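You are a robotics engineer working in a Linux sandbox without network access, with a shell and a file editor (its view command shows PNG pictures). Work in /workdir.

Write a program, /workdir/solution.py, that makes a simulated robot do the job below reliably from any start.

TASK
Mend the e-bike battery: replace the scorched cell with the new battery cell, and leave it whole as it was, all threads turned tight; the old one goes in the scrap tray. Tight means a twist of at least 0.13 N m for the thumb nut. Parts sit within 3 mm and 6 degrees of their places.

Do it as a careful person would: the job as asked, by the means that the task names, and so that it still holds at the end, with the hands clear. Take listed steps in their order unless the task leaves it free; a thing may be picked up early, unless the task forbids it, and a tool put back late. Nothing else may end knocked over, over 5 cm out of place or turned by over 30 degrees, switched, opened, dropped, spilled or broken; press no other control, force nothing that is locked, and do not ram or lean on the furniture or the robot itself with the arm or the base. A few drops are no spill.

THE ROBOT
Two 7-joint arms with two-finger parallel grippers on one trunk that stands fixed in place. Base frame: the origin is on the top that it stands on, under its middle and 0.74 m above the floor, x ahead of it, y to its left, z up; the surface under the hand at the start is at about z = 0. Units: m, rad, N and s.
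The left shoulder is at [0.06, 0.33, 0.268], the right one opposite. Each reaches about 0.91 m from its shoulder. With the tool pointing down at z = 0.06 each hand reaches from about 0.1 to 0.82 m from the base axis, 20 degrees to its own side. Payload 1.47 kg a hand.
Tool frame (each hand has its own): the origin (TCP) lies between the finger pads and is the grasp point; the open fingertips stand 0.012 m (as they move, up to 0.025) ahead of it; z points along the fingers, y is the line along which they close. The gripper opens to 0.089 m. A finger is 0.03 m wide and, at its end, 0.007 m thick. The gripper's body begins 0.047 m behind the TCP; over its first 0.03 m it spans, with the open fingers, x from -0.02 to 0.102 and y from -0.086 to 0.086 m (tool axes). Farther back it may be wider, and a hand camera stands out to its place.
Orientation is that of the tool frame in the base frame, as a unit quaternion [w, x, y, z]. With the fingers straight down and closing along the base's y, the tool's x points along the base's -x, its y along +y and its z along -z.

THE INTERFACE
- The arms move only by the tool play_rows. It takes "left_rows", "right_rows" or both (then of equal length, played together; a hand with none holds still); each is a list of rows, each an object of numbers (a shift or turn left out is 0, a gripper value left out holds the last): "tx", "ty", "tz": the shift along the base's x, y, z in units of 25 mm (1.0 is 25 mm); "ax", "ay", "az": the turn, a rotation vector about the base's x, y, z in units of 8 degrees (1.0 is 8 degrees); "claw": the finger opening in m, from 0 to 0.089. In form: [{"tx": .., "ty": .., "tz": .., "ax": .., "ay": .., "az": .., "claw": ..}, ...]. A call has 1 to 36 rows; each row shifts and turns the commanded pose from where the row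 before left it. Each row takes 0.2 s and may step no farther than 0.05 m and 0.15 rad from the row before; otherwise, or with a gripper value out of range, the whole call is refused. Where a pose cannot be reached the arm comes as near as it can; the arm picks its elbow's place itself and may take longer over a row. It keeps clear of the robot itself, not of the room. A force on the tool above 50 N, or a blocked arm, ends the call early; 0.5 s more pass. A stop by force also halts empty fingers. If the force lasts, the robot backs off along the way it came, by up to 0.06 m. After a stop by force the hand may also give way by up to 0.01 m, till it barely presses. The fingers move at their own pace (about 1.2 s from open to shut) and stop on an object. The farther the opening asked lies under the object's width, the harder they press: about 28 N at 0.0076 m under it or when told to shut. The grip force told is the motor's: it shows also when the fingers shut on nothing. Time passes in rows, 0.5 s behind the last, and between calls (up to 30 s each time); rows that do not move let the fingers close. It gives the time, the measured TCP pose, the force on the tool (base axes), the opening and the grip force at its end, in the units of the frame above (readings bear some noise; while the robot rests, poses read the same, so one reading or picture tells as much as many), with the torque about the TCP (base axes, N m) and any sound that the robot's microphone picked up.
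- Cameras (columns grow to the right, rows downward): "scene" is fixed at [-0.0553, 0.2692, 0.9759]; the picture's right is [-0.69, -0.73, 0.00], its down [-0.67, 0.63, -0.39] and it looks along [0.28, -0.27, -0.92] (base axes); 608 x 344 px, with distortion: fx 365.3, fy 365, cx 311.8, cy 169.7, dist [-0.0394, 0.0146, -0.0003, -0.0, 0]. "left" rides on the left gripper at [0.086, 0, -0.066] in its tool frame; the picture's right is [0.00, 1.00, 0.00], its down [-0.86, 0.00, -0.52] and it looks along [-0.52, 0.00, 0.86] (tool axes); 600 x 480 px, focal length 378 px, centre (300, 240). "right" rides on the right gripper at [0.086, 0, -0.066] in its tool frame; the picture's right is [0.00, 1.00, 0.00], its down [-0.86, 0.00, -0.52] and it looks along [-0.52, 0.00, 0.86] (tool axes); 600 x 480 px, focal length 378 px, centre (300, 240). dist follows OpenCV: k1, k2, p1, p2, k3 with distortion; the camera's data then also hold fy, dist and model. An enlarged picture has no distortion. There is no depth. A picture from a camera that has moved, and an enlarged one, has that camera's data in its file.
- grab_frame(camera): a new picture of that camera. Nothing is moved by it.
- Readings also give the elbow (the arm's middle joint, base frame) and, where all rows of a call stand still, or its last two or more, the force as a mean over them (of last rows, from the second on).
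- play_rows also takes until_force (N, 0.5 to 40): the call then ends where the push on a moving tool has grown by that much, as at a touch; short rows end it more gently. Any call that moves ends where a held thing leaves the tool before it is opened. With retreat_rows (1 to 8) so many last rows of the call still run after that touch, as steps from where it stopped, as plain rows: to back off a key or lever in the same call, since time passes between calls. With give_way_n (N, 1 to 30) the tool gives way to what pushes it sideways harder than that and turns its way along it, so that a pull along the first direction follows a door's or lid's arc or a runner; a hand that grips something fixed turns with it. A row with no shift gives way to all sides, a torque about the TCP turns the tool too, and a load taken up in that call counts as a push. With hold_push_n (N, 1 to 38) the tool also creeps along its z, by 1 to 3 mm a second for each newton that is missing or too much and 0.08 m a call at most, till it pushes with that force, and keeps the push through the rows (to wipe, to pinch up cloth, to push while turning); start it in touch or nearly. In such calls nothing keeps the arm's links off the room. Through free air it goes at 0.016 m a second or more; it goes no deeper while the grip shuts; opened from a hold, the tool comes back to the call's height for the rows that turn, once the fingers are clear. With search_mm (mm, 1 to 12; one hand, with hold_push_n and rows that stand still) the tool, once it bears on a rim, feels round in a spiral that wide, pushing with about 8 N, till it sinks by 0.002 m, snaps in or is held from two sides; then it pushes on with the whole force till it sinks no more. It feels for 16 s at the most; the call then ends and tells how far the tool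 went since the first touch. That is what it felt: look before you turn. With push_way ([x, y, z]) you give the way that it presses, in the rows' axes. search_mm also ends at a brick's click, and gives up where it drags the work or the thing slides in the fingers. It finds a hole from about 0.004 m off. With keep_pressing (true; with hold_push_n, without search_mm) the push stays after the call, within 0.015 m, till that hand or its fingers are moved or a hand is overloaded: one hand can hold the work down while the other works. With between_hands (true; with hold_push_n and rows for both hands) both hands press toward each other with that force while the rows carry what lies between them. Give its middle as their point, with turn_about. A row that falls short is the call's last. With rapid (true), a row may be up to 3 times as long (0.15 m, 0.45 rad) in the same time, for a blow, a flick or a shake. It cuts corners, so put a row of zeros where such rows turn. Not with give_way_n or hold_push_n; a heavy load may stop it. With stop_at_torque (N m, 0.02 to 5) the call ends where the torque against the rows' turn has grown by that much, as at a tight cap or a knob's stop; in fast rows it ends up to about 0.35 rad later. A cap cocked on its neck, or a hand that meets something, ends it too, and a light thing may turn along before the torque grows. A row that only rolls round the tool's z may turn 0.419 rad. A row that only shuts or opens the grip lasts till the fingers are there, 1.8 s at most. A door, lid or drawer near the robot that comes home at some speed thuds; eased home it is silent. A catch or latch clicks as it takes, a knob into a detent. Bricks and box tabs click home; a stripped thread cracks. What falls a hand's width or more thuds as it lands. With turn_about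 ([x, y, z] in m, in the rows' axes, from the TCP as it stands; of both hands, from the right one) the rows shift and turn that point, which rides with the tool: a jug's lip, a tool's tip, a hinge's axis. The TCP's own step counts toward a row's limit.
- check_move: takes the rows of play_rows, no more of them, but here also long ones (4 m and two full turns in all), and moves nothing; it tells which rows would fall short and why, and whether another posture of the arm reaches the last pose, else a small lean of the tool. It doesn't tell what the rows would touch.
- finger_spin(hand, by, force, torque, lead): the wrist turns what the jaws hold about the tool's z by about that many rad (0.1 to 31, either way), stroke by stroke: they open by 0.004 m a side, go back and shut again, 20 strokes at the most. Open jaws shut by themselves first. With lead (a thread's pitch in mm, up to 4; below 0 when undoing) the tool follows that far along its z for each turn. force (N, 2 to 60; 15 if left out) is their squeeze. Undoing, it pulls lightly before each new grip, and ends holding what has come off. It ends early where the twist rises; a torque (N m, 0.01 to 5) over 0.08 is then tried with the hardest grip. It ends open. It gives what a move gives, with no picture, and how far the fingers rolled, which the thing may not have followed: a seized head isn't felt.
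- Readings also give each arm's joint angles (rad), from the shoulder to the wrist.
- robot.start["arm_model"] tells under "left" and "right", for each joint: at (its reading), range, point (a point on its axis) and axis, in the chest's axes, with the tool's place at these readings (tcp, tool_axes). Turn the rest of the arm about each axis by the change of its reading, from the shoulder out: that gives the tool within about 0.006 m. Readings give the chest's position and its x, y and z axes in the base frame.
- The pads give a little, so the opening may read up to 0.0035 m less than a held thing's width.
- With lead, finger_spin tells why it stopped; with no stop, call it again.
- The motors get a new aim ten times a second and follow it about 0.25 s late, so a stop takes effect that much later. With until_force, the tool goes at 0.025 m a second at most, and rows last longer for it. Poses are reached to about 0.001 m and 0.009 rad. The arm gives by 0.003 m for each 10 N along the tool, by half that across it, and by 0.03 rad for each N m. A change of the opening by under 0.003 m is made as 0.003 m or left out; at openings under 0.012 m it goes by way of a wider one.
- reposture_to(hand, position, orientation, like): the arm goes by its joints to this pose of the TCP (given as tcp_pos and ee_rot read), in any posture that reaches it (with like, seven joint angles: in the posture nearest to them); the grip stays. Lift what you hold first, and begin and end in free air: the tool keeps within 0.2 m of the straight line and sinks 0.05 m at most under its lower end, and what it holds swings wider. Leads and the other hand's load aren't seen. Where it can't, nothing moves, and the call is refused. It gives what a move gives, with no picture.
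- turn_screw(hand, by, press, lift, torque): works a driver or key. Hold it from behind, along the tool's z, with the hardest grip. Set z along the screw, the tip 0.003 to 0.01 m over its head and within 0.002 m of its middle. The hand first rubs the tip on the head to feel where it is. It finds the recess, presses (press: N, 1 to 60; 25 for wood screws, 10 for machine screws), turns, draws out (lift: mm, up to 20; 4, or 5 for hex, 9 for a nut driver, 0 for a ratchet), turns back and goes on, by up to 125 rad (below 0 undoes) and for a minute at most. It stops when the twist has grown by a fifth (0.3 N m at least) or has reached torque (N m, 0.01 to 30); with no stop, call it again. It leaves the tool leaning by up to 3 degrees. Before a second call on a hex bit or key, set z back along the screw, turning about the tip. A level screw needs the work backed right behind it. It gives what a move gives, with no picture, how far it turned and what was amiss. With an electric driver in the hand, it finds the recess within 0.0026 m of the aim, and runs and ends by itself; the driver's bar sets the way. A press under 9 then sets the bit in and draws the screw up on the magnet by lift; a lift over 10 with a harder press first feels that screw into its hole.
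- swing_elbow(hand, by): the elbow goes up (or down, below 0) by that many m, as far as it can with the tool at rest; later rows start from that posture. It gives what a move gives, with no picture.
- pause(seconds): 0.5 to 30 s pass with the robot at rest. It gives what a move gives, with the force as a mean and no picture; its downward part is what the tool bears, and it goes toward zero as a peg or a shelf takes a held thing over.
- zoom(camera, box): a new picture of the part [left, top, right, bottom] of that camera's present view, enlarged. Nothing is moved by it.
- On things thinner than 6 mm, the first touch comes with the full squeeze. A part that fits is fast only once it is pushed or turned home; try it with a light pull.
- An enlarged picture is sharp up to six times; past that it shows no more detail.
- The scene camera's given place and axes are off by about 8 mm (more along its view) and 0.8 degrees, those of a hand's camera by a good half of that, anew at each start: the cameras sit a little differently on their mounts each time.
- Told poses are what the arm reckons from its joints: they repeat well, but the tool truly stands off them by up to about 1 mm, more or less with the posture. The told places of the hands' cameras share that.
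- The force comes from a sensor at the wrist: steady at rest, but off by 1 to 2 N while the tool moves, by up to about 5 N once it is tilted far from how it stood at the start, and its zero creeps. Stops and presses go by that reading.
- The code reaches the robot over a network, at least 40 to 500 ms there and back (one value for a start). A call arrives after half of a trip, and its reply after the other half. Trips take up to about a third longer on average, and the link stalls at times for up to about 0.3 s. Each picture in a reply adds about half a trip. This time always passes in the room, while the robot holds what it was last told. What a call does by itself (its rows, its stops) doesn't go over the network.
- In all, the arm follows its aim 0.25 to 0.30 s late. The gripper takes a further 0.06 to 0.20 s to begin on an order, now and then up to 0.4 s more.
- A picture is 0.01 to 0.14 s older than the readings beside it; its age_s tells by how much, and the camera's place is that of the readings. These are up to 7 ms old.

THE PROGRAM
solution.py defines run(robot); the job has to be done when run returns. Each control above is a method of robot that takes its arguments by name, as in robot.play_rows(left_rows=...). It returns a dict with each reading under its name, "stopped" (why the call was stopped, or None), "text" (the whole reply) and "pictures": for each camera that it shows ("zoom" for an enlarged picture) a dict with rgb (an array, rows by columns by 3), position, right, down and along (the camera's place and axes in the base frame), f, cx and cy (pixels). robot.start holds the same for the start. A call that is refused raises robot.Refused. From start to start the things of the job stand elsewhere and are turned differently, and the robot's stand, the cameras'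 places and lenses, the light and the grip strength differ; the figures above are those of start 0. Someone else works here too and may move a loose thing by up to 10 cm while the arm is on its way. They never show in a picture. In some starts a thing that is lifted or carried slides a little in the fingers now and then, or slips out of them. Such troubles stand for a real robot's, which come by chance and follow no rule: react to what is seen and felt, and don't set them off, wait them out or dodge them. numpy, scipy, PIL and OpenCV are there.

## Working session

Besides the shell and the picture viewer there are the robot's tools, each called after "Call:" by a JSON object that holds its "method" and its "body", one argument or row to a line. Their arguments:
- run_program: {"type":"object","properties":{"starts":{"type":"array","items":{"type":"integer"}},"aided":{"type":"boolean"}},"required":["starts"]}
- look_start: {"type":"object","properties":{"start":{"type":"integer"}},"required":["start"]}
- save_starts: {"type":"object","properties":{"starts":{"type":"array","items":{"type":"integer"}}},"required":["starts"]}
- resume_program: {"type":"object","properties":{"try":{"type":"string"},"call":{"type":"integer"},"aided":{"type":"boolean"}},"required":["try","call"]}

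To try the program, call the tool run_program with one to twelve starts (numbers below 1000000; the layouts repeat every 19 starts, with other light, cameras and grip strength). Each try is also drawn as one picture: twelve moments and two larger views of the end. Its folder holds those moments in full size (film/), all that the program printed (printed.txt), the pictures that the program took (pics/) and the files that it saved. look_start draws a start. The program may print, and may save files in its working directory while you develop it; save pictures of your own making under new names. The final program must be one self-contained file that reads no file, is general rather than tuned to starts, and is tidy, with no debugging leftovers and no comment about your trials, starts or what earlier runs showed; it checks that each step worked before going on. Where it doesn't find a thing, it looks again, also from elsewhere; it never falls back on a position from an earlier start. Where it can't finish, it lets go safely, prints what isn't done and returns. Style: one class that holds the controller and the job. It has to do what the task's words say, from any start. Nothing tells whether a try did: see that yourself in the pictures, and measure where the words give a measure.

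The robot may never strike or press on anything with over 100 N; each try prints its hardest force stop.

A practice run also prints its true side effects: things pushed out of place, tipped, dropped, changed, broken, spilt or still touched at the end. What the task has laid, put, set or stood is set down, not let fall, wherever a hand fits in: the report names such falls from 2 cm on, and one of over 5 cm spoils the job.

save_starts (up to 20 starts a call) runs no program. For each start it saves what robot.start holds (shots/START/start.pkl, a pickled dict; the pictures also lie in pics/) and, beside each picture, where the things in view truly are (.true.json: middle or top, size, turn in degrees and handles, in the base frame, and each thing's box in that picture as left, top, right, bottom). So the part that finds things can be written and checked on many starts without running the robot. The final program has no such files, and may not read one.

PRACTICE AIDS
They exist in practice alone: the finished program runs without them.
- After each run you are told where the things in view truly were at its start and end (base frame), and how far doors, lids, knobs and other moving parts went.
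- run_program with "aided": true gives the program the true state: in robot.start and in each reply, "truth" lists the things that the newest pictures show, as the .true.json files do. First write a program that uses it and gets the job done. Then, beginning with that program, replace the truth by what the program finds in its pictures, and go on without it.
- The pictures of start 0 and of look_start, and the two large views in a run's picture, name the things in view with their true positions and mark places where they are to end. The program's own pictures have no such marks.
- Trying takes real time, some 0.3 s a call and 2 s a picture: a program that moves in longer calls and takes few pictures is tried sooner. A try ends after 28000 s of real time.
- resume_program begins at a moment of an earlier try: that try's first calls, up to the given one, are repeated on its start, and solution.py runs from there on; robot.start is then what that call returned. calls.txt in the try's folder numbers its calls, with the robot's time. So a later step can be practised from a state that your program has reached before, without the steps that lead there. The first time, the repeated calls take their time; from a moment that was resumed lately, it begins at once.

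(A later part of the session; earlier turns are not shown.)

```bash
cd /workdir && cat src/c_vision.py src/d_plan.py
```

```text
    # ---- Seeing ----

    def snapshot(self, hand, picture):
        """A picture with the tool's pose, and with its colours told relative to those of the blue table."""
        told = Rotation.from_matrix(np.stack([picture[key] for key in ('right', 'down', 'along')], 1)).as_matrix()
        tool = told @ LENS_AXES.T
        light = np.log(cv2.GaussianBlur(picture['rgb'].astype(np.float32), (0, 0), 0.9) + 4)
        tone = np.dstack([light[..., 0] - light[..., 1], light[..., 2] - light[..., 1], light.mean(axis=2)])
        some = tone[::4, ::4].reshape(-1, 3)
        some = some[some[:, 2] > 3.5]
        if hand not in self.table_tone:
            blueness = some[:, 1] - some[:, 0]
            self.table_tone[hand] = np.median(some[blueness > np.percentile(blueness, 95) - 0.1], axis=0)
        for _ in range(3):
            alike = np.linalg.norm(some[:, :2] - self.table_tone[hand][:2], axis=1) < 0.08
            if alike.mean() > 0.03:
                self.table_tone[hand] = np.median(some[alike], axis=0)
        return dict(hand=hand, rgb=picture['rgb'], tone=tone - self.table_tone[hand], tool=tool,
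                    tcp=picture['position'] - tool @ LENS_PLACE[hand], width=self.reading[hand + '_grip_width'],
                    f=picture['f'], centre=np.array([picture['cx'], picture['cy']]) - 0.5)

    def lens(self, hand, error=None):
        """The camera's true place and axes in the tool frame."""
        error = self.lens_error[hand] if error is None else error
        return LENS_PLACE[hand] + LENS_AXES @ error[:3], LENS_AXES @ Rotation.from_rotvec(error[3:]).as_matrix()

    def calibrate(self, views):
        """Find how a camera sits on its mount from where the open fingertips show in its pictures."""
        hand, top = views[0]['hand'], 260
        grey = np.percentile([view['rgb'][top:].max(axis=2) for view in views], 70, axis=0).astype(np.float32)
        dark = cv2.resize(grey, None, fx=4, fy=4) < 0.62 * np.median(grey[:40])
        labels = ndimage.label(ndimage.binary_opening(dark, iterations=6))[0]
        marks = []
        for side, column in ((-1, 80), (1, 520)):
            rows, columns = np.nonzero(labels == labels[4 * 170, 4 * column])
            end = np.sort(rows)[30]
            inner = side * np.sort(side * columns[rows < end + 400])[30]
            marks.append(np.array([inner + 0.5, end + 0.5]) / 4 + [-0.5, top - 0.5])

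        def misfit(error):
            origin, lens_axes = self.lens(hand, error)
            view = dict(views[0], origin=origin, axes=lens_axes)
            shown = [np.diag(self.project(view, np.array([PAD_EDGE, FINGER_END]) * [1, side, 1])) for side in (-1, 1)]
            return np.r_[np.ravel(np.subtract(shown, marks)) / 0.5, error[:3] / 0.003, error[3:] / 0.005]

        error = least_squares(misfit, np.zeros(6), x_scale=0.001).x
        if np.linalg.norm(error[:3]) < 0.02:
            self.lens_error[hand] = error

    def develop(self, view):
        """Give a snapshot the camera's true pose and the mask of what the fingers leave free, and map it."""
        origin, lens_axes = self.lens(view['hand'])
        view.update(origin=view['tcp'] + view['tool'] @ origin, axes=view['tool'] @ lens_axes, masks={})
        free = np.ones(view['rgb'].shape[:2], np.uint8)
        for spans in hand_boxes(view['width'] - 0.001)[0]:
            pixels = self.project(view, box(spans) @ view['tool'].T + view['tcp'])
            cv2.fillConvexPoly(free, cv2.convexHull(pixels.clip(-5000, 5000).astype(np.int32)), 0)
        view['free'] = free.astype(np.float32)
        self.carve(view)
        return view

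    def grab(self):
        return self.snapshot(self.hand, self.call('grab_frame', camera=self.hand)['pictures'][self.hand])

    def look(self):
        """Take a picture with the hand in free air, which also tells finely where the hand stands."""
        view = self.develop(self.grab())
        self.follow(view)
        return view

    @staticmethod
    def project(view, points):
        local = (points - view['origin']) @ view['axes']
        return local[..., :2] / np.maximum(local[..., 2:], 1e-4) * view['f'] + view['centre']

    @staticmethod
    def sample(image, pixels):
        return ndimage.map_coordinates(image, [pixels[..., 1], pixels[..., 0]], order=1)

    def mask(self, view, colour):
        """How surely each pixel has a colour, from 0 to 1. A plus joins colours."""
        if '+' in colour:
            return np.minimum(1, sum(self.mask(view, part) for part in colour.split('+')))
        if colour not in view['masks']:
            red, blue, light = np.moveaxis(view['tone'], -1, 0)
            off_table = ramp(np.hypot(red, blue), 0.09, 0.16)
            hue, depth = np.degrees(np.arctan2(blue + 0.17, red - 0.22)), np.hypot(blue + 0.17, red - 0.22)

            def tinted(middle, spread, least):
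                return ramp(np.abs(wrap(hue - middle)), spread + 4, spread - 4) * ramp(depth, least - 0.1, least + 0.1)

            view['masks'][colour] = (view['free'] * {
                'table': lambda: (1 - off_table) * ramp(light, -1.5, -1.3),
                'grey': lambda: off_table * ramp(depth, 0.2, 0.14) * ramp(blue, -0.23, -0.2) * ramp(light, -1.7, -1.5),
                'green': lambda: tinted(-165, 35, 0.4),
                'red': lambda: tinted(0, 25, 0.33),
                'orange': lambda: tinted(-46, 18, 0.4),
                'brass': lambda: np.maximum(tinted(-78, 24, 0.2), off_table * ramp(light, 0.45, 0.65)),
                'wood': lambda: tinted(-48, 20, 0.3) * ramp(light, -1.4, -1.2),
                'brown': lambda: tinted(-45, 35, 0.17) * ramp(light, -0.3, -0.5),
            }[colour]()).astype(np.float32)
        return view['masks'][colour]

    def carve(self, view):
        """Lower the height map to the rays along which the view sees bare table, or the flat wooden block."""
        for colour, level, holes in (('table', 0, 1), ('wood', 0.03, 25)):
            bare = cv2.morphologyEx((self.mask(view, colour) > 0.5).astype(np.uint8), cv2.MORPH_OPEN, np.ones((3, 3)))
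            _, labels, patches, _ = cv2.connectedComponentsWithStats(bare)
            bare = (bare * (patches[labels, cv2.CC_STAT_AREA] > 2500)).astype(np.float32)
            bare = cv2.erode(cv2.dilate(bare, np.ones((holes, holes))), np.ones((holes + 6, holes + 6)))
            for z in np.arange(level, CLUTTER_TOP, 0.01):
                higher = (self.heights > z + 0.005) & (self.heights < 1)
                pixels = self.project(view, np.c_[self.grid[higher], np.full(higher.sum(), z)])
                self.heights[higher] = np.where(self.sample(bare, pixels) > 0.9, z, self.heights[higher])

    def candidates(self, name, views, near, radius):
        """Places within a radius, at the height and tilt of near, where the views show a thing's colours."""
        thing, step = THINGS[name], 0.004
        points = block(np.maximum(np.subtract(thing['size'], 0.008), 0), step)
        colours = np.where((name == 'new cell') & (points[:, 2] > thing['size'][2] / 2 - RED_END), 'red', thing['colour'])
        points = placed(points, pose((0, 0, near[2]), 0, near[4]))
        layers = np.linspace(points[:, 2].min(), points[:, 2].max(), 1 + 2 * (np.ptp(points[:, 2]) > 0.03))
        layer = np.abs(points[:, 2:] - layers).argmin(axis=1)
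        rim = int(np.abs(points[:, :2]).max() / step) + 8
        count = int(radius / step) + rim
        grid = near[:2] + step * (np.moveaxis(np.indices((2 * count + 1,) * 2), 0, -1) - count)
        parts = []
        for index, colour in sorted(set(zip(layer, colours))):
            inside = points[(layer == index) & (colours == colour)]
            level = np.dstack([grid, np.full(grid.shape[:2], inside[:, 2].mean())])
            hits, misses = (sum(self.sample(self.mask(view, shade), self.project(view, level)) for view in views)
                            for shade in (colour, 'table'))
            parts.append((inside, ((hits - 2 * misses) / (hits + 2 * misses + 0.3)).astype(np.float32)))
        yaws = [0] if thing['round'] and not near[4] else range(0, 360 if near[4] else 180, 4)
        scores = np.zeros((len(yaws), *grid.shape[:2]))
        for score, yaw in zip(scores, yaws):
            for inside, evidence in parts:
                body = np.zeros((2 * rim + 1,) * 2, np.float32)
                body[tuple((placed(inside, pose((0, 0, 0), yaw))[:, :2] / step + rim).round().astype(int).T)] = 1
                ring = cv2.dilate(body, np.ones((11, 11))) - cv2.dilate(body, np.ones((5, 5)))
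                score += (cv2.filter2D(evidence, -1, body / body.sum())
                          - cv2.filter2D(np.maximum(evidence, 0), -1, 0.7 * ring / ring.sum())) / len(parts)
        best = np.where(np.linalg.norm(grid - near[:2], axis=2) <= radius, scores.max(axis=0), -1)
        for _ in range(5):
            peak = np.unravel_index(best.argmax(), best.shape)
            if best[peak] < 0.12:
                return
            yaw = yaws[scores[:, peak[0], peak[1]].argmax()]
            yield pose((*grid[peak], near[2]), near[3] + wrap(yaw - near[3], 360 if near[4] else 180), near[4])
            best[np.linalg.norm(grid - grid[peak], axis=2) < max(0.03, thing['size'][0] / 3)] = -1

    @staticmethod
    def outlines(name):
        """The convex pieces that show a thing's pose: their corners, and 1 if its colour is inside, else -1."""
        size = THINGS[name]['size']
        if THINGS[name]['round']:
            turns = np.linspace(0, 2 * np.pi, 20, endpoint=False)
            ends = (0.6, 1) if 'nut' in name else (-1, 1)
            return [(np.array([[np.cos(a), np.sin(a), end] for a in turns for end in ends]) * size / 2, 1)]
        plates = [(block(PLATE_SIZE) + [x, 0, size[2] / 2], -1) for x in PLATES if name == 'bar']
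        return [(block(size), 1)] + plates

    def edges(self, view, name, at, reach):
        """Points of a thing's outline in view, with the normals there and where along them the edge is seen."""
        colour = THINGS[name]['colour'] + ('+red' if name == 'new cell' else '')
        towards = Rotation.align_vectors([at[:3] - view['origin']], [[0, 0, 1]])[0].as_matrix()
        found = []
        for corners, sign in self.outlines(name):
            flat = self.project(dict(view, axes=towards), placed(corners, at)).astype(np.float32)
            loop = corners[cv2.convexHull(flat, clockwise=False, returnPoints=False)[:, 0]]
            for start, end in zip(loop, np.roll(loop, -1, axis=0)):
                count = int(np.linalg.norm(end - start) / 0.002) + 1
                found += [(start + (end - start) * (k + 0.5) / count, (end - start) * sign) for k in range(count)]
        points, runs = np.moveaxis(np.array(found), 1, 0)
        pixels = self.project(view, placed(points, at))
        tangents = self.project(view, placed(points + 1e-3 * runs, at)) - pixels
        normals = tangents[:, ::-1] * [1, -1] / (np.linalg.norm(tangents, axis=1)[:, None] + 1e-12)
        probes = pixels[:, None] + normals[:, None] * np.arange(-reach, reach + 1)[:, None]
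        shown = self.sample(view['free'], probes).min(axis=1) > 0.99
        profile = self.sample(self.mask(view, colour), probes[shown])
        sharp = (profile[:, :2].max(axis=1) > 0.7) & (profile[:, -2:].min(axis=1) < 0.3)
        offsets = np.where(sharp, profile.sum(axis=1) - reach - 0.5, np.nan)
        return points[shown], normals[shown], pixels[shown] + normals[shown] * offsets[:, None]

    def fit(self, name, views, at, in_hand=False, with_ends=False):
        """Fit a thing's outline to the views. Gives its pose and the share of the outline that they bear out."""
        forward, up = pose(axes(at)[:, 0]), pose((0, 0, 1))
        ways = [forward, up, pose((0, 0, 0), 0, 300)] if in_hand else [pose((1, 0, 0)), pose((0, 1, 0))]
        if not in_hand and (at[4] or not THINGS[name]['round']):
            ways.append(pose((0, 0, 0), 300))
        for reach in (12, 8, 5, 4):
            edges = [self.edges(view, name, at, reach) for view in views]

            def misfit(change):
                return np.concatenate([
                    ((self.project(view, placed(points, at + change @ ways)) - seen) * normals).sum(axis=1)
                    for view, (points, normals, seen) in zip(views, edges)])

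            change = least_squares(lambda change: np.r_[np.nan_to_num(misfit(change)), change / 0.01],
                                   np.zeros(len(ways)), loss='soft_l1', x_scale=0.001).x
            borne = np.abs(misfit(change)) < 2.5
            at = at + change @ ways
        shares = [borne.sum() / max(len(borne), 12)]
        if with_ends:
            ends = np.abs(np.concatenate([points[:, 0] for points, _, _ in edges])) > THINGS[name]['size'][0] / 2 - 1e-4
            shares.append(1.5 * borne[ends].sum() / max(ends.sum(), 6))
        return at, min(shares)

    def slide(self, name, views, at):
        """Shift a long thing along itself to where the views bear its outline out best."""
        def support(place):
            seen = np.concatenate([self.edges(view, name, place, 9)[2][:, 0] for view in views])
            return np.isfinite(seen).sum() - 5 * np.isnan(seen).sum()

        return max((shifted(at, by * axes(at)[:, 0]) for by in np.arange(-0.1, 0.101, 0.005)), key=support)

    # ---- Finding things ----

    def on_battery(self, place, margin=0.0):
        along, across = (place[:2] - self.battery[:2]) @ axes(self.battery)[:2, :2]
        return abs(along) < 0.16 + margin and abs(across) < 0.028 + margin

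    def rests(self, name, near):
        """The ways in which a thing may lie around a place, each with a test of where that can be."""
        length, _, height = THINGS[name]['size']

        def on_table(place):
            taken = [other for key, other in self.places.items() if key != name and THINGS[key] is THINGS[name]]
            return not (self.battery is not None and self.on_battery(place)
                        or any(apart(place, other) < 0.012 for other in taken))

        if name in SEATS and (self.battery is None or self.on_battery(near, 0.05)):
            yield pose((*near[:2], SEATS[name][1]), near[3]), lambda place: self.battery is None or self.on_battery(place)
        yield pose((*near[:2], height / 2), near[3]), on_table
        if 'cell' in name:
            yield pose((*near[:2], length / 2), near[3], -90), on_table

    def spot(self, name, views, near, radius, least=0.55):
        """The pose of a thing within a radius of a place, if the views show it there."""
        long = THINGS[name]['size'][0] > 0.2
        for rest, possible in self.rests(name, near):
            starts = filter(possible, self.candidates(name, views, rest, radius))
            fits = [self.fit(name, views, start, with_ends=long) for start in starts]
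            if long and len(views) < 3:
                fits = [self.fit(name, views, self.slide(name, views, at), with_ends=True) for at, _ in fits[:3]]
            place, share = max(fits, key=lambda fit: fit[1], default=(None, 0))
< truncated lines 247-270 >
... if place is None:
            raise RuntimeError(f'the {name} is nowhere to be seen')
        self.places[name] = place

    def survey(self):
        """Look the table over with both hands, map it and find the battery, the tray and the new cell."""
        shots = [self.snapshot(hand, self.robot.start['pictures'][hand]) for hand in LENS_PLACE]
        self.work_with('right')
        for hand in ('left', 'right'):
            self.work_with(hand)
            self.move(THINGS['cover']['opening'])
            for lookout in LOOKOUTS[hand]:
                self.move(self.lookout(*lookout), step=0.045, slack=0.1)
                shots.append(self.grab())
            self.calibrate([shot for shot in shots if shot['hand'] == hand])
        views = [self.develop(shot) for shot in shots]
        table = np.zeros(MAP_SHAPE, np.uint8)
        cv2.fillConvexPoly(table, cv2.convexHull(cv2.findNonZero((self.heights == 0).astype(np.uint8))), 1)
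        self.heights[(table == 0) & ((self.grid[..., 0] > 0.56) | (np.abs(self.grid[..., 1]) > 0.57))] = 1.0
        for post in ([0, 0], *self.posts.values()):
            around = np.linalg.norm(self.grid - post, axis=2) < 0.13
            self.heights[around] = np.minimum(self.heights[around], 0.03)
        for name in ('cover', 'tray', 'new cell'):
            place = self.spot(name, views, pose((0.3, 0.05, 0), -90), 0.8, 0.2)
            if place is None:
                self.find(name)
            else:
                self.places[name] = place
            self.heights[self.footprint(name, self.places[name], 0.02)] = 0
            if name == 'cover':
                self.set_battery(self.places[name])

    def set_battery(self, middle):
        self.battery = pose((*middle[:2], 0), middle[3])
        self.places.update({name: self.on_axis(*seat) for name, seat in FIXTURES.items()})

    def on_axis(self, along, height):
        return pose(placed(np.array([along, 0, height]), self.battery), self.battery[3])

    def inspect_row(self):
        """Look at the open row from the side. Gives a measure of how much of a colour each cell shows at a height."""
        self.work_with('right')
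        views = [self.on_axis(0, 0.19) + pose(side * out * axes(self.battery)[:, 1], -90 * side)
                 for out in (0.05, 0.01) for side in (1, -1)]
        self.must(self.approach([view] for view in views), 'the cells cannot be looked at')
        view = self.look()
        side = np.sign((view['origin'] - self.battery[:3]) @ axes(self.battery)[:, 1])

        def share(colour, low, high):
            patch = box([(-0.003, 0.003), (side * 0.0102, side * 0.0102), (low, high)], 0.001)
            points = placed(patch + CELL_SITES[:, None, None] * [1, 0, 0], self.battery)
            return self.sample(self.mask(view, colour), self.project(view, points)).mean(axis=1)

        return share

    def cell_in_seat(self, name):
        """The pose of a cell if it stands at the scorched one's site; its red end tells how deep it sits."""
        share, colour = self.inspect_row(), THINGS[name]['colour']
        if share(colour, 0.04, 0.054)[self.site] < 0.4 or share('red', 0.062, 0.092)[self.site] < 0.2:
            return None
        bands = np.arange(0.055, 0.085, 0.001)
        height = bands[np.argmax([share('red', z, z + 0.001)[self.site] > 0.5 for z in bands])]
        return pose((*self.seats[name][:2], height + RED_END - CELL['size'][2] / 2), self.battery[3])

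    # ---- Keeping clear ----

    def footprint(self, name, place, margin=0.0):
        corners = placed(block(np.add(THINGS[name]['size'], 2 * margin)), place)
        cells = ((corners[:, :2] - MAP_CORNER) / MAP_STEP).round().astype(np.int32)[:, ::-1]
        return cv2.fillConvexPoly(np.zeros(MAP_SHAPE, np.uint8), cv2.convexHull(np.ascontiguousarray(cells)), 1) > 0

    def ground(self, ignore=(), margin=2):
        """How high whatever stands on the table reaches, with a margin of some map cells all round."""
        heights = self.heights.copy()
        for name, place in self.places.items():
            if name not in ignore:
                top = placed(block(THINGS[name]['size']), place)[:, 2].max()
                heights = np.maximum(heights, top * self.footprint(name, place))
        for post in ([0, 0], *self.posts.values()):
            heights[np.linalg.norm(self.grid - post, axis=2) < POST] = CLUTTER_TOP
        return ndimage.maximum_filter(heights, 2 * margin + 1)

    def parts_on_battery(self):
        return tuple(name for name, place in self.places.items() if self.on_battery(place))

    def hull(self, width):
        """Points of the hand and of what it holds, in the tool frame."""
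        points = [filled(sum(hand_boxes(width), []))]
        if self.held:
            thing = THINGS[self.held['name']]
            load = block(np.add(thing['size'], 0 if thing['round'] else [0.01, 0.01, 0]), 0.012)
            points.append((placed(load, self.load_pose()) - self.aim[:3]) @ tool_axes(self.aim))
        return np.concatenate(points)

    @staticmethod
    def floor(tool, hull, ground):
        """How low the TCP can go at a pose."""
        points = hull @ tool_axes(tool).T
        return (ground[map_cells(points[:, :2] + tool[:2])] - points[:, 2]).max()

    def within_reach(self, tool, spare=0.0):
        """A rough test of whether the wrist is neither too near to the shoulder nor too far, nor fully wound."""
        wrist = backed(tool, WRIST)[:3] - [*self.posts[self.hand], SHOULDER]
        return (np.hypot(*wrist[:2]) > 0.2 + spare and np.linalg.norm(wrist) < 0.73 - spare
                and abs(wrap(tool[3] - self.radial_yaw(tool))) < 178 - 600 * spare)

    def clear(self, path, hull, ground, gap):
        """Whether the hand stays in the arm's reach and a gap above the ground along a path."""
        tools = path[:1] + [tool for leg in zip(path, path[1:]) for tool in self.between(*leg, 0.015, 8)]
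        return all(self.within_reach(tool) and tool[2] - self.floor(tool, hull, ground) >= gap for tool in reversed(tools))

    def travel_costs(self, hull, ground, tilt):
        """For each yaw and each node of a coarse map, the cost of getting there by a short, low way within reach."""
        nodes, rim = self.grid[::NODE, ::NODE], 70
        padded, tolls = np.pad(ground, rim, 'edge'), []
        for yaw in YAWS:
            tool = pose((0, 0, 0), yaw, tilt)
            points = hull @ tool_axes(tool).T
            points = points[np.argsort(points[:, 2])]
            cells, lowest = np.unique((points[:, :2] / MAP_STEP / 2).round().astype(int) * 2 + rim, axis=0, return_index=True)
            floor = np.zeros(nodes.shape[:2], np.float32)
            for (i, j), z in zip(cells, points[lowest, 2]):
                np.maximum(floor, padded[i:i + MAP_SHAPE[0]:NODE, j:j + MAP_SHAPE[1]:NODE] - z, out=floor)
            climb = (np.maximum(floor + points[0, 2] - (0 if self.held else 0.1), 0) / 0.05) ** 2
            wrists = nodes + backed(tool, WRIST)[:2]
            x, y = np.moveaxis(wrists - self.posts[self.hand], -1, 0)
            cramped = np.min([np.linalg.norm(wrists - post, axis=2) for post in self.posts.values()], axis=0) < 0.23
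            stretch = np.hypot(np.hypot(x, y), floor + 0.03 + backed(tool, WRIST)[2] - SHOULDER)
            tolls.append(1 + climb + 0.3 * ndimage.maximum_filter(climb, 3) + 30 * cramped
                         + 30 * (stretch > 0.7) + 300 * (np.abs(yaw - bearing((x, y)) + 180) > 170))
        tolls, costs = np.array(tolls, np.float32), np.full(np.shape(tolls), np.inf, np.float32)
        costs[node_at(self.aim)] = 0
        for _ in range(100):
            costs = np.minimum(costs, ndimage.minimum_filter(costs, 3) + tolls)
        return costs

    def cheapest_way(self, goal, costs):
        """The smoothed chain of poses that leads from the hand to a goal at the least cost."""
        chain, home = [np.array(node_at(goal))], node_at(self.aim)
        while 0 < costs[tuple(chain[-1])] < np.inf:
            around = (chain[-1] + box([(-1, 1)] * 3).astype(int)).clip(0, np.subtract(costs.shape, 1))
            chain.append(around[np.argmin(costs[tuple(around.T)] + 0.01 * np.linalg.norm(around - home, axis=1))])
        chain = ndimage.uniform_filter1d(np.array(chain[::-1], float), 3, axis=0, mode='nearest')
        tilts = np.linspace(self.aim[4], goal[4], len(chain))
        return [self.aim, *(pose((*(MAP_CORNER + NODE * MAP_STEP * node[1:]), 0), np.interp(node[0], range(len(YAWS)), YAWS), tilt)
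                            for node, tilt in zip(chain[1:-1], tilts[1:])), goal]

    def lifted(self, corners, hull, ground):
        """Poses a row apart through the corners of a way. A load rises late and sinks early, so it is carried low."""
        start, goal, legs = corners[0], corners[-1], np.diff(corners, axis=0)
        rows = np.maximum(np.linalg.norm(legs[:, :2], axis=1) / self.pace(), np.linalg.norm(legs[:, 3:], axis=1) / TURN)
        marks = np.r_[0, np.cumsum(rows + 1e-6)]
        samples = np.linspace(0, marks[-1], 2 * int(np.ceil(marks[-1])) + 1)
        tools = np.stack([np.interp(samples, marks, values) for values in np.transpose(corners)], 1)
        needs = ndimage.maximum_filter1d([self.floor(tool, hull, ground) + 0.015 for tool in tools], 5)
        if not self.held:
            needs = np.maximum(needs, np.linspace(start[2], goal[2], len(needs))).clip(TRAVEL_HEIGHT * (apart(start, goal) > 0.02))
        needs[[0, -1]] = np.maximum(needs[[0, -1]], [start[2], goal[2]])
        tools[:, 2] = np.minimum(np.maximum.accumulate(needs), np.maximum.accumulate(needs[::-1])[::-1])
        return [*tools[::2], goal]

    def routes(self, goal, hull, ground, costs):
        """Ways from the hand's pose to a goal. The straight one comes first unless it has to climb."""
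        straight = self.lifted([self.aim, goal], hull, ground)
        level = max(tool[2] for tool in straight) < max(straight[0][2], straight[-2][2]) + 0.03
        if level:
            yield straight
        yield self.lifted(self.cheapest_way(goal, costs((self.aim[4] + goal[4]) // 10 * 5)), hull, ground)
        if not level:
            yield straight

    def reachable(self, path):
        """The robot's own word on a path: True, False, or None if its last pose is beyond the arm altogether."""
        rows = next(rows for rows in (self.rows(path, 0.05 * k, 20 * k) for k in range(1, 20)) if len(rows) <= 36)
        text = self.call('check_move', **{self.hand + '_rows': rows})['text']
        return None if 'no clear posture' in text else 'fall short' not in text

    def approach(self, works, ignore=(), opening=None):
        """Go to the start of the first work, a list of poses, that is clear and in reach, and give that work.

        The things named in ignore are no obstacle to the fingers at the work, which is tested at the given opening.
        On the way, the hand keeps above any place that the tray or the new cell may have been moved to.
        """
        hull, ground = self.hull(self.sensed('grip_width')), self.ground()
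        tests = ((self.hull(opening) if opening else hull, self.ground(ignore, 1), -0.001),
                 (filled(hand_boxes(0)[1]), self.ground((), 1), -0.001))
        wary = np.max([ground] + [THINGS[name]['size'][2] * self.footprint(name, place, 0.1) for name, place
                                  in self.places.items() if name in ('tray', 'new cell') and name not in ignore], axis=0)
        costs = functools.lru_cache(lambda tilt: self.travel_costs(hull, wary, tilt))
        for work in works:
            work = [shifted(tool, yaw=self.unwound(work[0])[3] - work[0][3]) for tool in work]
            if not all(self.clear(work, *test) for test in tests) or not self.clear(work[:1], hull, ground, 0.006):
                continue
            for way in self.routes(work[0], hull, wary, costs):
                verdict = self.reachable(way[:-2:len(way) // 16 + 1] + way[-2:] + work[1:])
                if verdict:
                    self.move(way[0], None, *way[1:-1], None, way[-1])
                    return work
                if verdict is None:
                    break
        return None

    def free_places(self, name, tilt=0.0):
        """Places on the table to set a thing down at, best first: roomy, away from loose things and not far off."""
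        thing, ground = THINGS[name], self.ground()
        length, width, height = np.ptp(placed(block(thing['size']), pose((0, 0, 0), 0, tilt)), axis=0)
        if 'nut' in name and self.on_battery(self.places['bar']):
            for lane in itertools.islice(self.free_places('bar'), 1):
                ground = np.maximum(ground, 0.01 * self.footprint('bar', lane, 0.02))
        loose = np.any([self.footprint(*entry) for entry in self.places.items() if not self.on_battery(entry[1])], axis=0)
        if 'new cell' in self.places:
            loose[map_cells(np.linspace(self.places['new cell'][:2], self.battery[:2], 50))] = True
        room, leeway = (ndimage.distance_transform_edt(free) * MAP_STEP for free in (ground == 0, ~loose))
        merit = np.where(room > width / 2 + 0.015, ramp(room - width / 2, 0, 0.06) + 0.6 * ramp(leeway, 0, 0.15), -np.inf)
        spots = self.grid[::2, ::2].reshape(-1, 2)
        spots = spots[(np.abs(np.linalg.norm(spots - self.posts['right'], axis=1) - 0.45) < 0.16) & (spots[:, 0] > 0.1)
                      & (np.linalg.norm(spots - self.posts['left'], axis=1) > 0.23)]
        yaws = self.battery[3] + np.arange(-180, 180, 15)
        spines = np.linspace(-0.5, 0.5, 15)[:, None] * (length - width) * [[axes(pose((0, 0, 0), yaw))[:2, 0]] for yaw in yaws]
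        wrists = spots[:, None] - self.posts[self.hand] + [
            backed(self.tool_for(pose((0, 0, 0), yaw, tilt)), WRIST)[:2] for yaw in yaws]
        wound = np.abs(wrap(yaws - self.held['twist'] - bearing(np.moveaxis(wrists, -1, 0)) + 180))
        askew = wound if thing['round'] else np.abs(yaws - self.battery[3])
        worth = (merit[map_cells(spots[:, None, None] + spines)].min(axis=2) - 9 * ramp(wound, 110, 170) - askew / 400
                 - 9 * ramp(np.abs(np.linalg.norm(wrists, axis=2) - 0.45), 0.17, 0.23)
                 - 0.75 * sum(np.linalg.norm(spots - end[:2], axis=1) for end in (self.battery, self.aim))[:, None])
        hull, tried = filled(sum(hand_boxes(thing['opening']), [])), []
        for index in np.argsort(-worth, axis=None)[:(worth > -3).sum()]:
            place = pose((*spots[index // len(yaws)], height / 2), yaws[index % len(yaws)], tilt)
            grips = self.lying_grips(place, *LYING_GRIPS[0][:2]) if tilt else [[raised(place, thing['rise'] + thing['behind'])]]
            if (all(apart(place, other) > 0.04 or abs(wrap(place[3] - other[3])) > 40 for other in tried) and any(
                    self.floor(grip, hull, ground) < grip[2] and self.within_reach(grip, 0.03) for grip, in grips)):
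                tried.append(place)
                yield place
```

```bash
cd /workdir && cat src/e_handle.py src/f_job.py src/z_dev.py
```

```text
    # ---- Handling ----

    @staticmethod
    def must(outcome, trouble):
        if outcome is None or outcome is False:
            raise RuntimeError(trouble)
        return outcome

    def upright_grips(self, name, tilts=(0,), shallow=0.0):
        """Grips on a thing that stands. A loose round one is gripped twice, crosswise, which centres it."""
        thing, place = THINGS[name], self.places[name]
        any_side = thing['round'] and not self.on_battery(place)
        yaws = self.radial_yaw(place) + np.array(sorted(range(-165, 180, 15), key=abs)) if any_side else (
            place[3] + np.array([0, 180]))
        for tilt in tilts:
            for twist, yaw in itertools.product((90, -90, 0) if any_side and not tilt else (0,), yaws):
                grip = backed(pose(raised(place, thing['rise']), yaw, tilt), thing['behind'] + shallow)
                yield [shifted(grip, yaw=-twist / 2), shifted(grip, yaw=twist / 2)] if twist else [grip]

    @staticmethod
    def lying_grips(place, ways, points):
        """Grips on a lying cell at points in its own frame, with the fingers just clear of the table."""
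        place = pose(place, place[3] + 180 * (place[4] > 0), -90)
        for (turn, tilt), point in itertools.product(ways, points):
            tip, lean = fingertip(CELL['size'][2 if turn % 180 else 1]), np.radians(abs(tilt))
            height = 0.004 + tip * np.cos(lean) + 0.017 * np.sin(lean)
            yield [pose((*placed(np.array(point), place)[:2], height), place[3] + turn, tilt)]

    def grip_works(self, name, choices):
        """Ways to take a thing: a viewpoint, a nearer one, the grips, and the way out."""
        for grips in choices:
            first, last = grips[0], grips[-1]
            out = backed(raised(last, 0.022), 0.05 if last[4] and not self.on_battery(last) else 0)
            if THINGS[name]['round']:
                yield [backed(first, 0.08), backed(first, 0.04), *grips, out]
                continue
            for up, ahead in ((0.11, 0.11), (0.16, 0.05), (0.2, 0)):
                yield [shifted(raised(first, up), ahead * axes(first)[:, 0]), raised(first, 0.11), *grips, out]

    def sight(self, name, grips):
        """Come up to a thing for one of the grips, looking twice on the way. Gives the work, aimed anew."""
        for _ in range(5):
            before = self.places[name]
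            ignore = self.parts_on_battery() if self.on_battery(before) else (name,)
            work = self.approach(self.grip_works(name, grips()), ignore)
            if work is None or THINGS[name]['round'] and self.on_battery(before):
                return work
            viewpoint = self.aim
            self.find(name)
            change = self.places[name] - before
            self.must(bool(abs(change[4]) < 45), f'the {name} does not lie as it did')
            change[3:] *= [bool(before[4]) or not THINGS[name]['round'], 0]
            if np.abs(change[:3]).max() > 0.005 or abs(change[3]) > 2.5 or apart(self.aim, viewpoint) > 0.01:
                continue
            work = [tool + change for tool in work]
            self.move(work[1])
            place, share = self.fit(name, [self.look()], self.places[name])
            if share > 0.4 and apart(place, self.places[name]) < 0.006:
                return work
        raise RuntimeError(f'the {name} does not stay in sight')

    def squeeze(self, name):
        """Shut the fingers on a thing, and give way to it if it is fixed."""
        widths = THINGS[name]['size'][1:] if self.places[name][4] else THINGS[name]['size'][1]
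        self.move(0.0)
        self.must(bool(np.abs(self.sensed('grip_width') - widths).min() < 0.004), f'the fingers missed the {name}')
        if self.on_battery(self.places[name]):
            across = self.aim_axes[:, 1]
            self.move(shifted(self.aim, across * ((self.grab()['tcp'] - self.aim[:3]) @ across)))

    def hold(self, name, opening):
        """Note how the thing that the fingers are shut on sits in the hand. A twist means a grip by its ends."""
        place = self.places.pop(name)
        turn = wrap(place[3] - self.aim[3])
        twist = 90 * np.sign(turn) if place[4] and abs(abs(turn) - 90) < 45 else 0
        flipped = abs(turn) > 90 and not twist
        self.held = dict(name=name, offset=(place[:3] - self.aim[:3]) @ self.aim_axes * [1, 0, 1], twist=twist,
                         tilt=self.aim[4] - (-place[4] if flipped else place[4]), opening=opening,
                         width=float(self.sensed('grip_width')))
        if flipped and name in self.seats and not THINGS[name]['round']:
            self.seats[name] = shifted(self.seats[name], yaw=180)

    def measure_bar(self, view):
        """Measure by its plates how the bar sits in the hand."""
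        place, share = self.fit('bar', [view], self.load_pose(), in_hand=True)
        self.must(bool(share > 0.5), 'the bar sits askew in the hand')
        self.held.update(offset=(place[:3] - self.aim[:3]) @ self.aim_axes * [1, 0, 1], tilt=self.aim[4] - place[4])

    def pick(self, name, grips=None, opening=None):
        """Take a thing and lift it a little. Tells whether the working hand found a way to it."""
        opening = opening or THINGS[name]['opening']
        self.get_set(opening)
        work = self.sight(name, grips or (lambda: self.upright_grips(name)))
        if work is None:
            return False
        self.move(backed(work[2], 0.036))
        self.must(self.move(work[2], step=0.005, until_force=4), f'the fingers met something on the way to the {name}')
        self.squeeze(name)
        if len(work) > 4:
            self.move(opening, work[3], turn=20)
            self.squeeze(name)
            self.places[name][:2] = self.aim[:2]
        seated = self.on_battery(self.places[name])
        self.hold(name, opening)
        if seated and name not in self.seats:
            if name == 'bar':
                self.measure_bar(self.look())
            self.seats[name] = self.load_pose()
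        self.must(self.move(raised(self.aim, 0.022), step=0.005, until_force=38), f'the {name} is stuck')
        self.move(work[-1], step=0.02)
        return True

    def fetch(self, name, tilt=0.0):
        """Take a cell with whichever hand and grip get at it, the plainest first."""
        if self.places[name][4]:
            styles = [(lambda style=style: self.lying_grips(self.places[name], *style), opening)
                      for *style, opening in LYING_GRIPS]
            choices = itertools.product(('right', 'left'), styles)
        else:
            tilts = dict.fromkeys((tilt, 0, -15, 15, 30, -30, 45, -45))
            choices = [(hand, (functools.partial(self.upright_grips, name, tilts, shallow), None))
                       for hand, shallow in (('right', 0), ('left', 0), ('left', 0.005), ('right', 0.005))]
        for hand, style in choices:
            self.work_with(hand)
            if self.pick(name, *style):
                return
        raise RuntimeError(f'there is no way to the {name}')

    def let_go(self):
        """Open the fingers where they are and draw back."""
        name, opening = self.held['name'], self.held['opening']
        self.places[name], self.held = self.load_pose(), None
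        self.places[name][4] = 90 * round(self.places[name][4] / 90)
        self.move(opening)
        self.move(backed(self.aim, 0.08 if THINGS[name]['round'] else 0.11), slack=0.05)

    def put(self, places, ignore=()):
        """Set the held thing down at the first of the places that the hand gets to. Tells whether there was one."""
        goals = (self.tool_for(place) for place in places)
        works = ([raised(goal, 0.035 if ignore else 0.02), goal, backed(goal, 0.08), goal] for goal in goals)
        work = self.approach(works, ignore, self.held['opening'])
        if work is None:
            return False
        if self.touch_down(work[1]) > 0.003:
            self.touch_down(work[1], 8)
        self.let_go()
        return True

    def put_aside(self):
        """Set the held thing down on the table: upright, or a cell that was taken lying once more on its side."""
        name, lean = self.held['name'], self.held['tilt']
        tilts = [0] if -50 < lean < 95 and not self.held['twist'] else []
        if abs(lean) > 25:
            tilts.append(-90 * np.sign(lean))
        self.must(any(self.put(itertools.islice(self.free_places(name, tilt), 80)) for tilt in tilts),
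                  f'there is no room for the {name}')
        self.find(name)

    def seat(self, works, slack):
        """Lower the held part into its seat, feeling round for it if it stands higher than slack.

        Gives the work that was used, or None if the hand found no way to the seat.
        """
        name = self.held['name']
        work = self.approach(works, self.parts_on_battery(), self.held['opening'])
        if work is None:
            return None
        view = self.look()
        if name == 'bar':
            self.measure_bar(view)
        goal = self.tool_for(pose(self.seats[name], work[0][3]))
        self.move(pose((*goal[:2], self.aim[2]), *goal[3:]))
        if self.touch_down(goal) > slack:
            self.move(*[None] * 3, slack=1, hold_push_n=8, search_mm=5, push_way=[0, 0, -1])
            self.follow()
            if self.aim[2] - goal[2] > slack:
                self.move(pose((*self.aim[:2], work[0][2]), *self.aim[3:]), step=0.01)
                raise RuntimeError(f'the {name} does not go into its seat')
        return work

    def press_home(self):
        """Push the held cover down till it snaps in."""
        self.move(raised(self.aim, -0.03), step=0.003, slack=1, until_force=33)
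        self.follow()
        self.must('snap' in self.reading['text'] or bool(self.load_pose()[2] < self.seats['cover'][2] + 0.0013),
                  'the cover does not snap in')

    def over_seat(self, yaw=None):
        """The poses of the hand with the held part just clear of the battery, and in its seat."""
        name = self.held['name']
        seat = self.seats[name] if yaw is None else pose(self.seats[name], yaw)
        goal = self.tool_for(seat)
        return [raised(goal, (0.093 if 'cell' in name else 0.114) - seat[2] + THINGS[name]['size'][2] / 2), goal]

    # ---- The thumb nuts ----

    def stroke_works(self, place):
        """Ways to turn a nut: down to it at one end of a range of yaws, round to the other end, and up again."""
        grip = pose(raised(place, NUT['behind']), self.radial_yaw(place))
        for span, off in itertools.product((180, 120, 90), sorted(range(-90, 91, 15), key=abs)):
            high, low = shifted(grip, yaw=off + span / 2), shifted(grip, yaw=off - span / 2)
            yield [raised(high, 0.04), high, low, raised(low, 0.04)]

    def stroke(self, start, end, **guard):
        """Take a new grip on a nut at one pose and turn it to another. Tells whether the turn ran to its end."""
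        self.aim[2] += (self.sensed('tcp_pos')[2] - self.aim[2]) / 3
        self.move(0.028, pose(start, self.aim[3]), start, None, 0.0, *([] if guard else [end]), turn=23)
        self.must(bool(self.sensed('grip_width') > 0.017), 'the fingers missed the nut')
        return not guard or self.move(end, **guard)

    def unscrew(self, name):
        """Turn a nut off its stud and end holding it."""
        self.get_set(NUT['opening'])
        _, high, low, _ = self.must(self.approach(self.stroke_works(self.places[name]), self.parts_on_battery()),
                                    f'there is no way to the {name}')
        self.look()
        self.move(pose((*self.places[name][:2], self.aim[2]), high[3]))
        self.must(self.move(pose((*self.aim[:2], high[2]), high[3]), step=0.005, until_force=4),
                  f'the fingers met something on the way to the {name}')
        self.squeeze(name)
        self.move(0.03, shifted(self.aim, yaw=-90), turn=23)
        self.squeeze(name)
        loosened, self.seats[name] = name in self.seats, pose((*self.aim[:2], SEATS[name][1]))
        span, grip = high[3] - low[3], pose((*self.aim[:2], high[2]), low[3])
        rise = THREAD_PITCH * span / 360
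        for count in range(int(2 * THREAD_LENGTH / rise)):
            self.stroke(raised(grip, count * rise), shifted(grip, (0, 0, (count + 1) * rise), span))
            if (loosened or count * rise > 0.85 * THREAD_LENGTH) and self.comes_off():
                self.places[name] = raised(self.aim, -NUT['behind'])
                self.hold(name, NUT['opening'])
                self.move(raised(self.aim, 0.02), step=0.005)
                return
        raise RuntimeError(f'the {name} does not come off')

    def comes_off(self):
        """Pull lightly at the gripped nut and tell whether it follows."""
        start, height, force = self.aim.copy(), self.sensed('tcp_pos')[2], self.sensed('force')[2]
        self.move(raised(start, 0.004), None, None, slack=0.01)
        if self.sensed('tcp_pos')[2] - height > 0.0025 and self.sensed('force')[2] - force > -2.5:
            return True
        self.move(start)
        return False

    def screw_on(self, name):
        """Set the held nut on its stud, run it down and turn it tight."""
        _, high, low, _ = self.must(self.seat(self.stroke_works(self.seats[name]), THREAD_LENGTH + 0.0025),
                                    f'there is no way to the stud of the {name}')
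        self.places[name], self.held = self.seats[name], None
        self.run_down(name, high, low, self.aim[2] - 0.0008)

    def run_down(self, name, high, low, height):
        span, seated = high[3] - low[3], high[2]
        fall, torques = THREAD_PITCH * span / 360, [0.24, 0.24, 0.21, 0.18]
        for _ in range(int(2 * THREAD_LENGTH / fall)):
            start, end = raised(high, height - seated), raised(low, max(height - fall - seated, 0))
            height = end[2]
            if self.stroke(start, end, turn=23, stop_at_torque=0.1):
                continue
            if not self.stroke(pose(end, high[3]), pose(end, high[3] - 60), turn=1.7, stop_at_torque=torques[0]):
                self.move(NUT['opening'])
                self.move(raised(self.aim, 0.04))
                return
            torques = torques[1:] or torques
        raise RuntimeError(f'the {name} does not get tight')

    # ---- The job ----

    def take_off(self, name):
        """Take the cover, a nut or the bar off the battery and set it down on the table."""
        if name not in self.places:
            self.places[name] = self.on_axis(*SEATS[name])
        if self.on_battery(self.places[name], 0.03):
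            if 'nut' in name and apart(self.places[name], self.on_axis(*SEATS[name])) < 0.006:
                self.unscrew(name)
            else:
                self.must(self.pick(name), f'there is no way to the {name}')
            self.put_aside()

    def open_cover(self):
        self.take_off('cover')
        self.set_battery(self.seats['cover'])
        self.places.update({name: self.on_axis(*SEATS[name]) for name in ('bar', 'first nut', 'second nut')})

    def bring(self, name, deliver, tilt=0.0):
        """Take a cell and deliver it. Till the grip suits that, set it down on the table and take it anew."""
        for _ in range(4):
            self.fetch(name, tilt)
            if abs(self.held['tilt']) < 50 and not self.held['twist'] and deliver():
                return
            self.put_aside()
        raise RuntimeError(f'the {name} cannot be brought to its place')

    def find_old_cell(self):
        first, second = self.seats['first nut'], self.seats['second nut']
        self.set_battery(pose((first + second) / 2, bearing(first - second)))
        share = self.inspect_row()
        green, brown = share('green', 0.036, 0.054), share('brown', 0.036, 0.054)
        self.site = np.argmax(brown - green)
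        self.must(bool(green[self.site] < 0.4), 'no cell looks scorched')
        self.must(bool(share('red', 0.066, 0.073)[self.site] > 0.4), 'the new cell would have to go in upside down')
        self.places['old cell'] = self.on_axis(CELL_SITES[self.site], CELL_HEIGHT)

    def scrap_old_cell(self):
        self.find_tray()
        if apart(self.places['old cell'], self.places['tray']) > 0.04:
            spare = apart(self.places['tray'], self.posts['right']) + 0.02 - 0.235
            tilt = 0 if spare > 0 else np.degrees(np.arcsin(max(spare / WRIST, -0.5))) - 3
            self.bring('old cell', lambda: self.put(self.tray_places(), ('tray',)), tilt)
            before = self.places['tray']
            self.find_tray()
            if apart(before, self.places['tray']) > 0.012:
                self.find('old cell')
                self.must(bool(apart(self.places['old cell'], self.places['tray']) < 0.04), 'the tray was moved')

    def find_tray(self):
        self.work_with('right')
        self.move(WIDE)
        tray = self.places['tray']
        away = pose((*(tray[:2] - self.posts['right']), 0)) / apart(tray, self.posts['right'])
        self.approach([pose((*(tray + out * away)[:2], 0.2), self.radial_yaw(tray) + off, tilt)]
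                      for out, tilt, off in itertools.product((0, 0.06, 0.12), (0, -15), (0, 45, -45)))
        self.find('tray')

    def tray_places(self):
        tray = self.places['tray']
        away = (tray[:2] - self.posts['right']) / apart(tray, self.posts['right'])
        for out, off in itertools.product((0, 0.012, 0.022), sorted(range(-180, 180, 30), key=abs)):
            yield pose((*(tray[:2] + out * away), TRAY_FLOOR + CELL['size'][2] / 2), self.radial_yaw(tray) + off)

    def fit_new_cell(self):
        name = 'new cell'
        self.seats[name] = self.seats['old cell']
        if not self.on_battery(self.places[name]) or self.places[name][2] > CELL_HEIGHT + 0.005:
            self.bring(name, lambda: self.seat((self.over_seat(self.battery[3] + flip) for flip in (0, 180)), 0.008))
            self.let_go()
        self.find(name)
        self.must(bool(self.on_battery(self.places[name]) and self.places[name][2] < CELL_HEIGHT + 0.005),
                  'the new cell is not in its seat')

    def put_on(self, name):
        self.work_with('right')
        self.must(self.pick(name), f'there is no way to the {name}')
        if 'nut' in name:
            self.screw_on(name)
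        else:
            self.must(self.seat([self.over_seat()], 0.0045 if name == 'cover' else 0.003),
                      f'there is no way to the seat of the {name}')
            if name == 'cover':
                self.press_home()
            self.let_go()

    def recover(self):
        """After a setback: set down what is held, or open the fingers and draw back. Look for what was lost."""
        if self.held:
            self.put_aside()
        else:
            self.move(min(max(0.04, float(self.sensed('grip_width')) + 0.01), WIDE), slack=0.1)
            self.move(backed(self.aim, np.clip(0.16 - self.aim[2], 0, 0.08)), slack=0.1)
        while self.lost:
            self.find(self.lost[-1])
            self.lost.pop()

    def attempt(self, step, tries=5):
        """Do a step, recovering from setbacks. Gives the last trouble if it does not work."""
        last = None
        for _ in range(tries):
            try:
                if last:
                    self.recover()
                step()
                return None
            except RuntimeError as trouble:
                last = trouble
        return last

    def run(self):
        steps = [('look the table over', self.survey), ('take the cover off', self.open_cover),
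                 *((f'take the {name} off', lambda name=name: self.take_off(name))
                   for name in ('first nut', 'second nut', 'bar')),
                 ('find the scorched cell', self.find_old_cell),
                 ('put the scorched cell in the scrap tray', self.scrap_old_cell),
                 ('fit the new cell', self.fit_new_cell),
                 *((f'put the {name} back on', lambda name=name: self.put_on(name))
                   for name in ('bar', 'second nut', 'first nut', 'cover'))]
        for done, (title, step) in enumerate(steps):
            trouble = self.attempt(step)
            if trouble:
                self.attempt(self.recover, 1)
                print(f'Stopped because {trouble}. Not done:', '; '.join(title for title, _ in steps[done:]))
                return
        self.stand_ready()
        print('The battery is mended.')


def run(robot):
    BatteryMender(robot).run()


# ======== development only ========
import pickle, sys, time, traceback
np.set_printoptions(precision=4, suppress=True, linewidth=220)


class Recorder:
    def __init__(self, robot, out):
        self._r, self._o, self.start, self.Refused = robot, out, robot.start, robot.Refused
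        pickle.dump(robot.start, out); out.flush()

    def __getattr__(self, name):
        def f(**a):
            try:
                r = getattr(self._r, name)(**a)
            except self._r.Refused as e:
                pickle.dump((name, a, str(e)), self._o); self._o.flush(); raise
            pickle.dump((name, a, dict(r)), self._o); self._o.flush()
            return r
        return f


def short(v):
    if isinstance(v, np.ndarray): return np.array2string(v, precision=4, suppress_small=True, separator=' ', max_line_width=999).replace('  ', ' ')
    if isinstance(v, dict) and 'rgb' in v: return '<view %s>' % v.get('n')
    if isinstance(v, list) and len(v) > 2 and isinstance(v[0], dict): return '<%d views>' % len(v)
    if isinstance(v, (list, tuple)): return '[' + ', '.join(short(x) for x in v[:6]) + (', ..]' if len(v) > 6 else ']')
    if isinstance(v, (float, np.floating)): return '%.4g' % v
    if callable(v) or hasattr(v, '__next__'): return '~'
    return str(v)[:200]


class Dev(BatteryMender):
    depth, calls, pics, truth = 0, 0, 0, {}

    def __init__(self, robot, log='log.txt'):
        self.log = open(log, 'w'); self.t0 = time.time()
        super().__init__(robot)

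    def say(self, *a):
        print('%4d %6.1f ' % (self.calls, self.reading['time_s']) + ' ' * self.depth + ' '.join(map(str, a)), file=self.log, flush=True)

    def call(self, control, **a):
        self.calls += 1
        r = super().call(control, **a)
        if control == 'check_move':
            if 'every row' not in r['text']: self.say('check:', r['text'][:230].replace('\n', ' '))
        elif control != 'grab_frame':
            h = self.hand; extra = [l for l in r['text'].split('\n') if l and not l.startswith(('left_', 'right_', 'chest', 'head', 'time_s', 'stops so', 'right joints', 'left joints'))]
            self.say(control[:4], len(a.get(h + '_rows', ())), {k: v for k, v in a.items() if k not in (h + '_rows', 'hand', 'orientation')} or '', 'aim', short(self.aim), 'at', r[h + '_tcp_pos'], 'w', r[h + '_grip_width'], 'g', r[h + '_grip_force'], 'F', r[h + '_force'], 'J', str(np.round(r[h + '_joint angles'], 1).tolist()).replace(' ', ''), '!! ' + ' | '.join(extra)[:260] if extra else '')
        elif r.get('truth'):
            for t in r['truth']:
                if 'centre' in t and self.truth.get(t['name']) != (t['centre'], t.get('yaw'), t.get('tilt')):
                    self.truth[t['name']] = (t['centre'], t.get('yaw'), t.get('tilt'))
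                    if not self.held: self.say('TRUTH', t['name'], *self.truth[t['name']])
        return r

    def grab(self):
        v = super().grab(); v['n'] = self.calls; return v


def traced(name, brief=False):
    def f(self, *a, **k):
        if not brief: self.say('>', name, *map(short, a), *('%s=%s' % (x, short(y)) for x, y in k.items()))
        self.depth += 1; t = time.process_time()
        try:
            r = getattr(BatteryMender, name)(self, *a, **k)
        except RuntimeError as e:
            self.depth -= 1; self.say('<', name, 'RAISED', e); raise
        self.depth -= 1
        if brief or r is not None: self.say('<', name, *(map(short, a) if brief else ()), '=', short(r), '(%.1fs)' % (time.process_time() - t) if time.process_time() - t > 0.5 else '')
        return r
    setattr(Dev, name, f)


for _n in 'survey find pick put seat unscrew screw_on take_off put_on scrap_old_cell fit_new_cell work_with recover let_go approach inspect_row measure_bar fetch find_old_cell cell_in_seat put_aside'.split():
    if hasattr(BatteryMender, _n): traced(_n)
for _n in 'fit spot touch_down comes_off'.split():
    traced(_n, True)


def run(robot):
    m = Dev(Recorder(robot, open('rec.pkl', 'wb')))
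    try:
        m.run()
    except Exception:
        traceback.print_exc(file=m.log); print('CRASH', traceback.format_exc()[-100:])
    m.say('END real %.0f s' % (time.time() - m.t0), 'lens', short(m.lens_error['right'])); m.log.flush()
```

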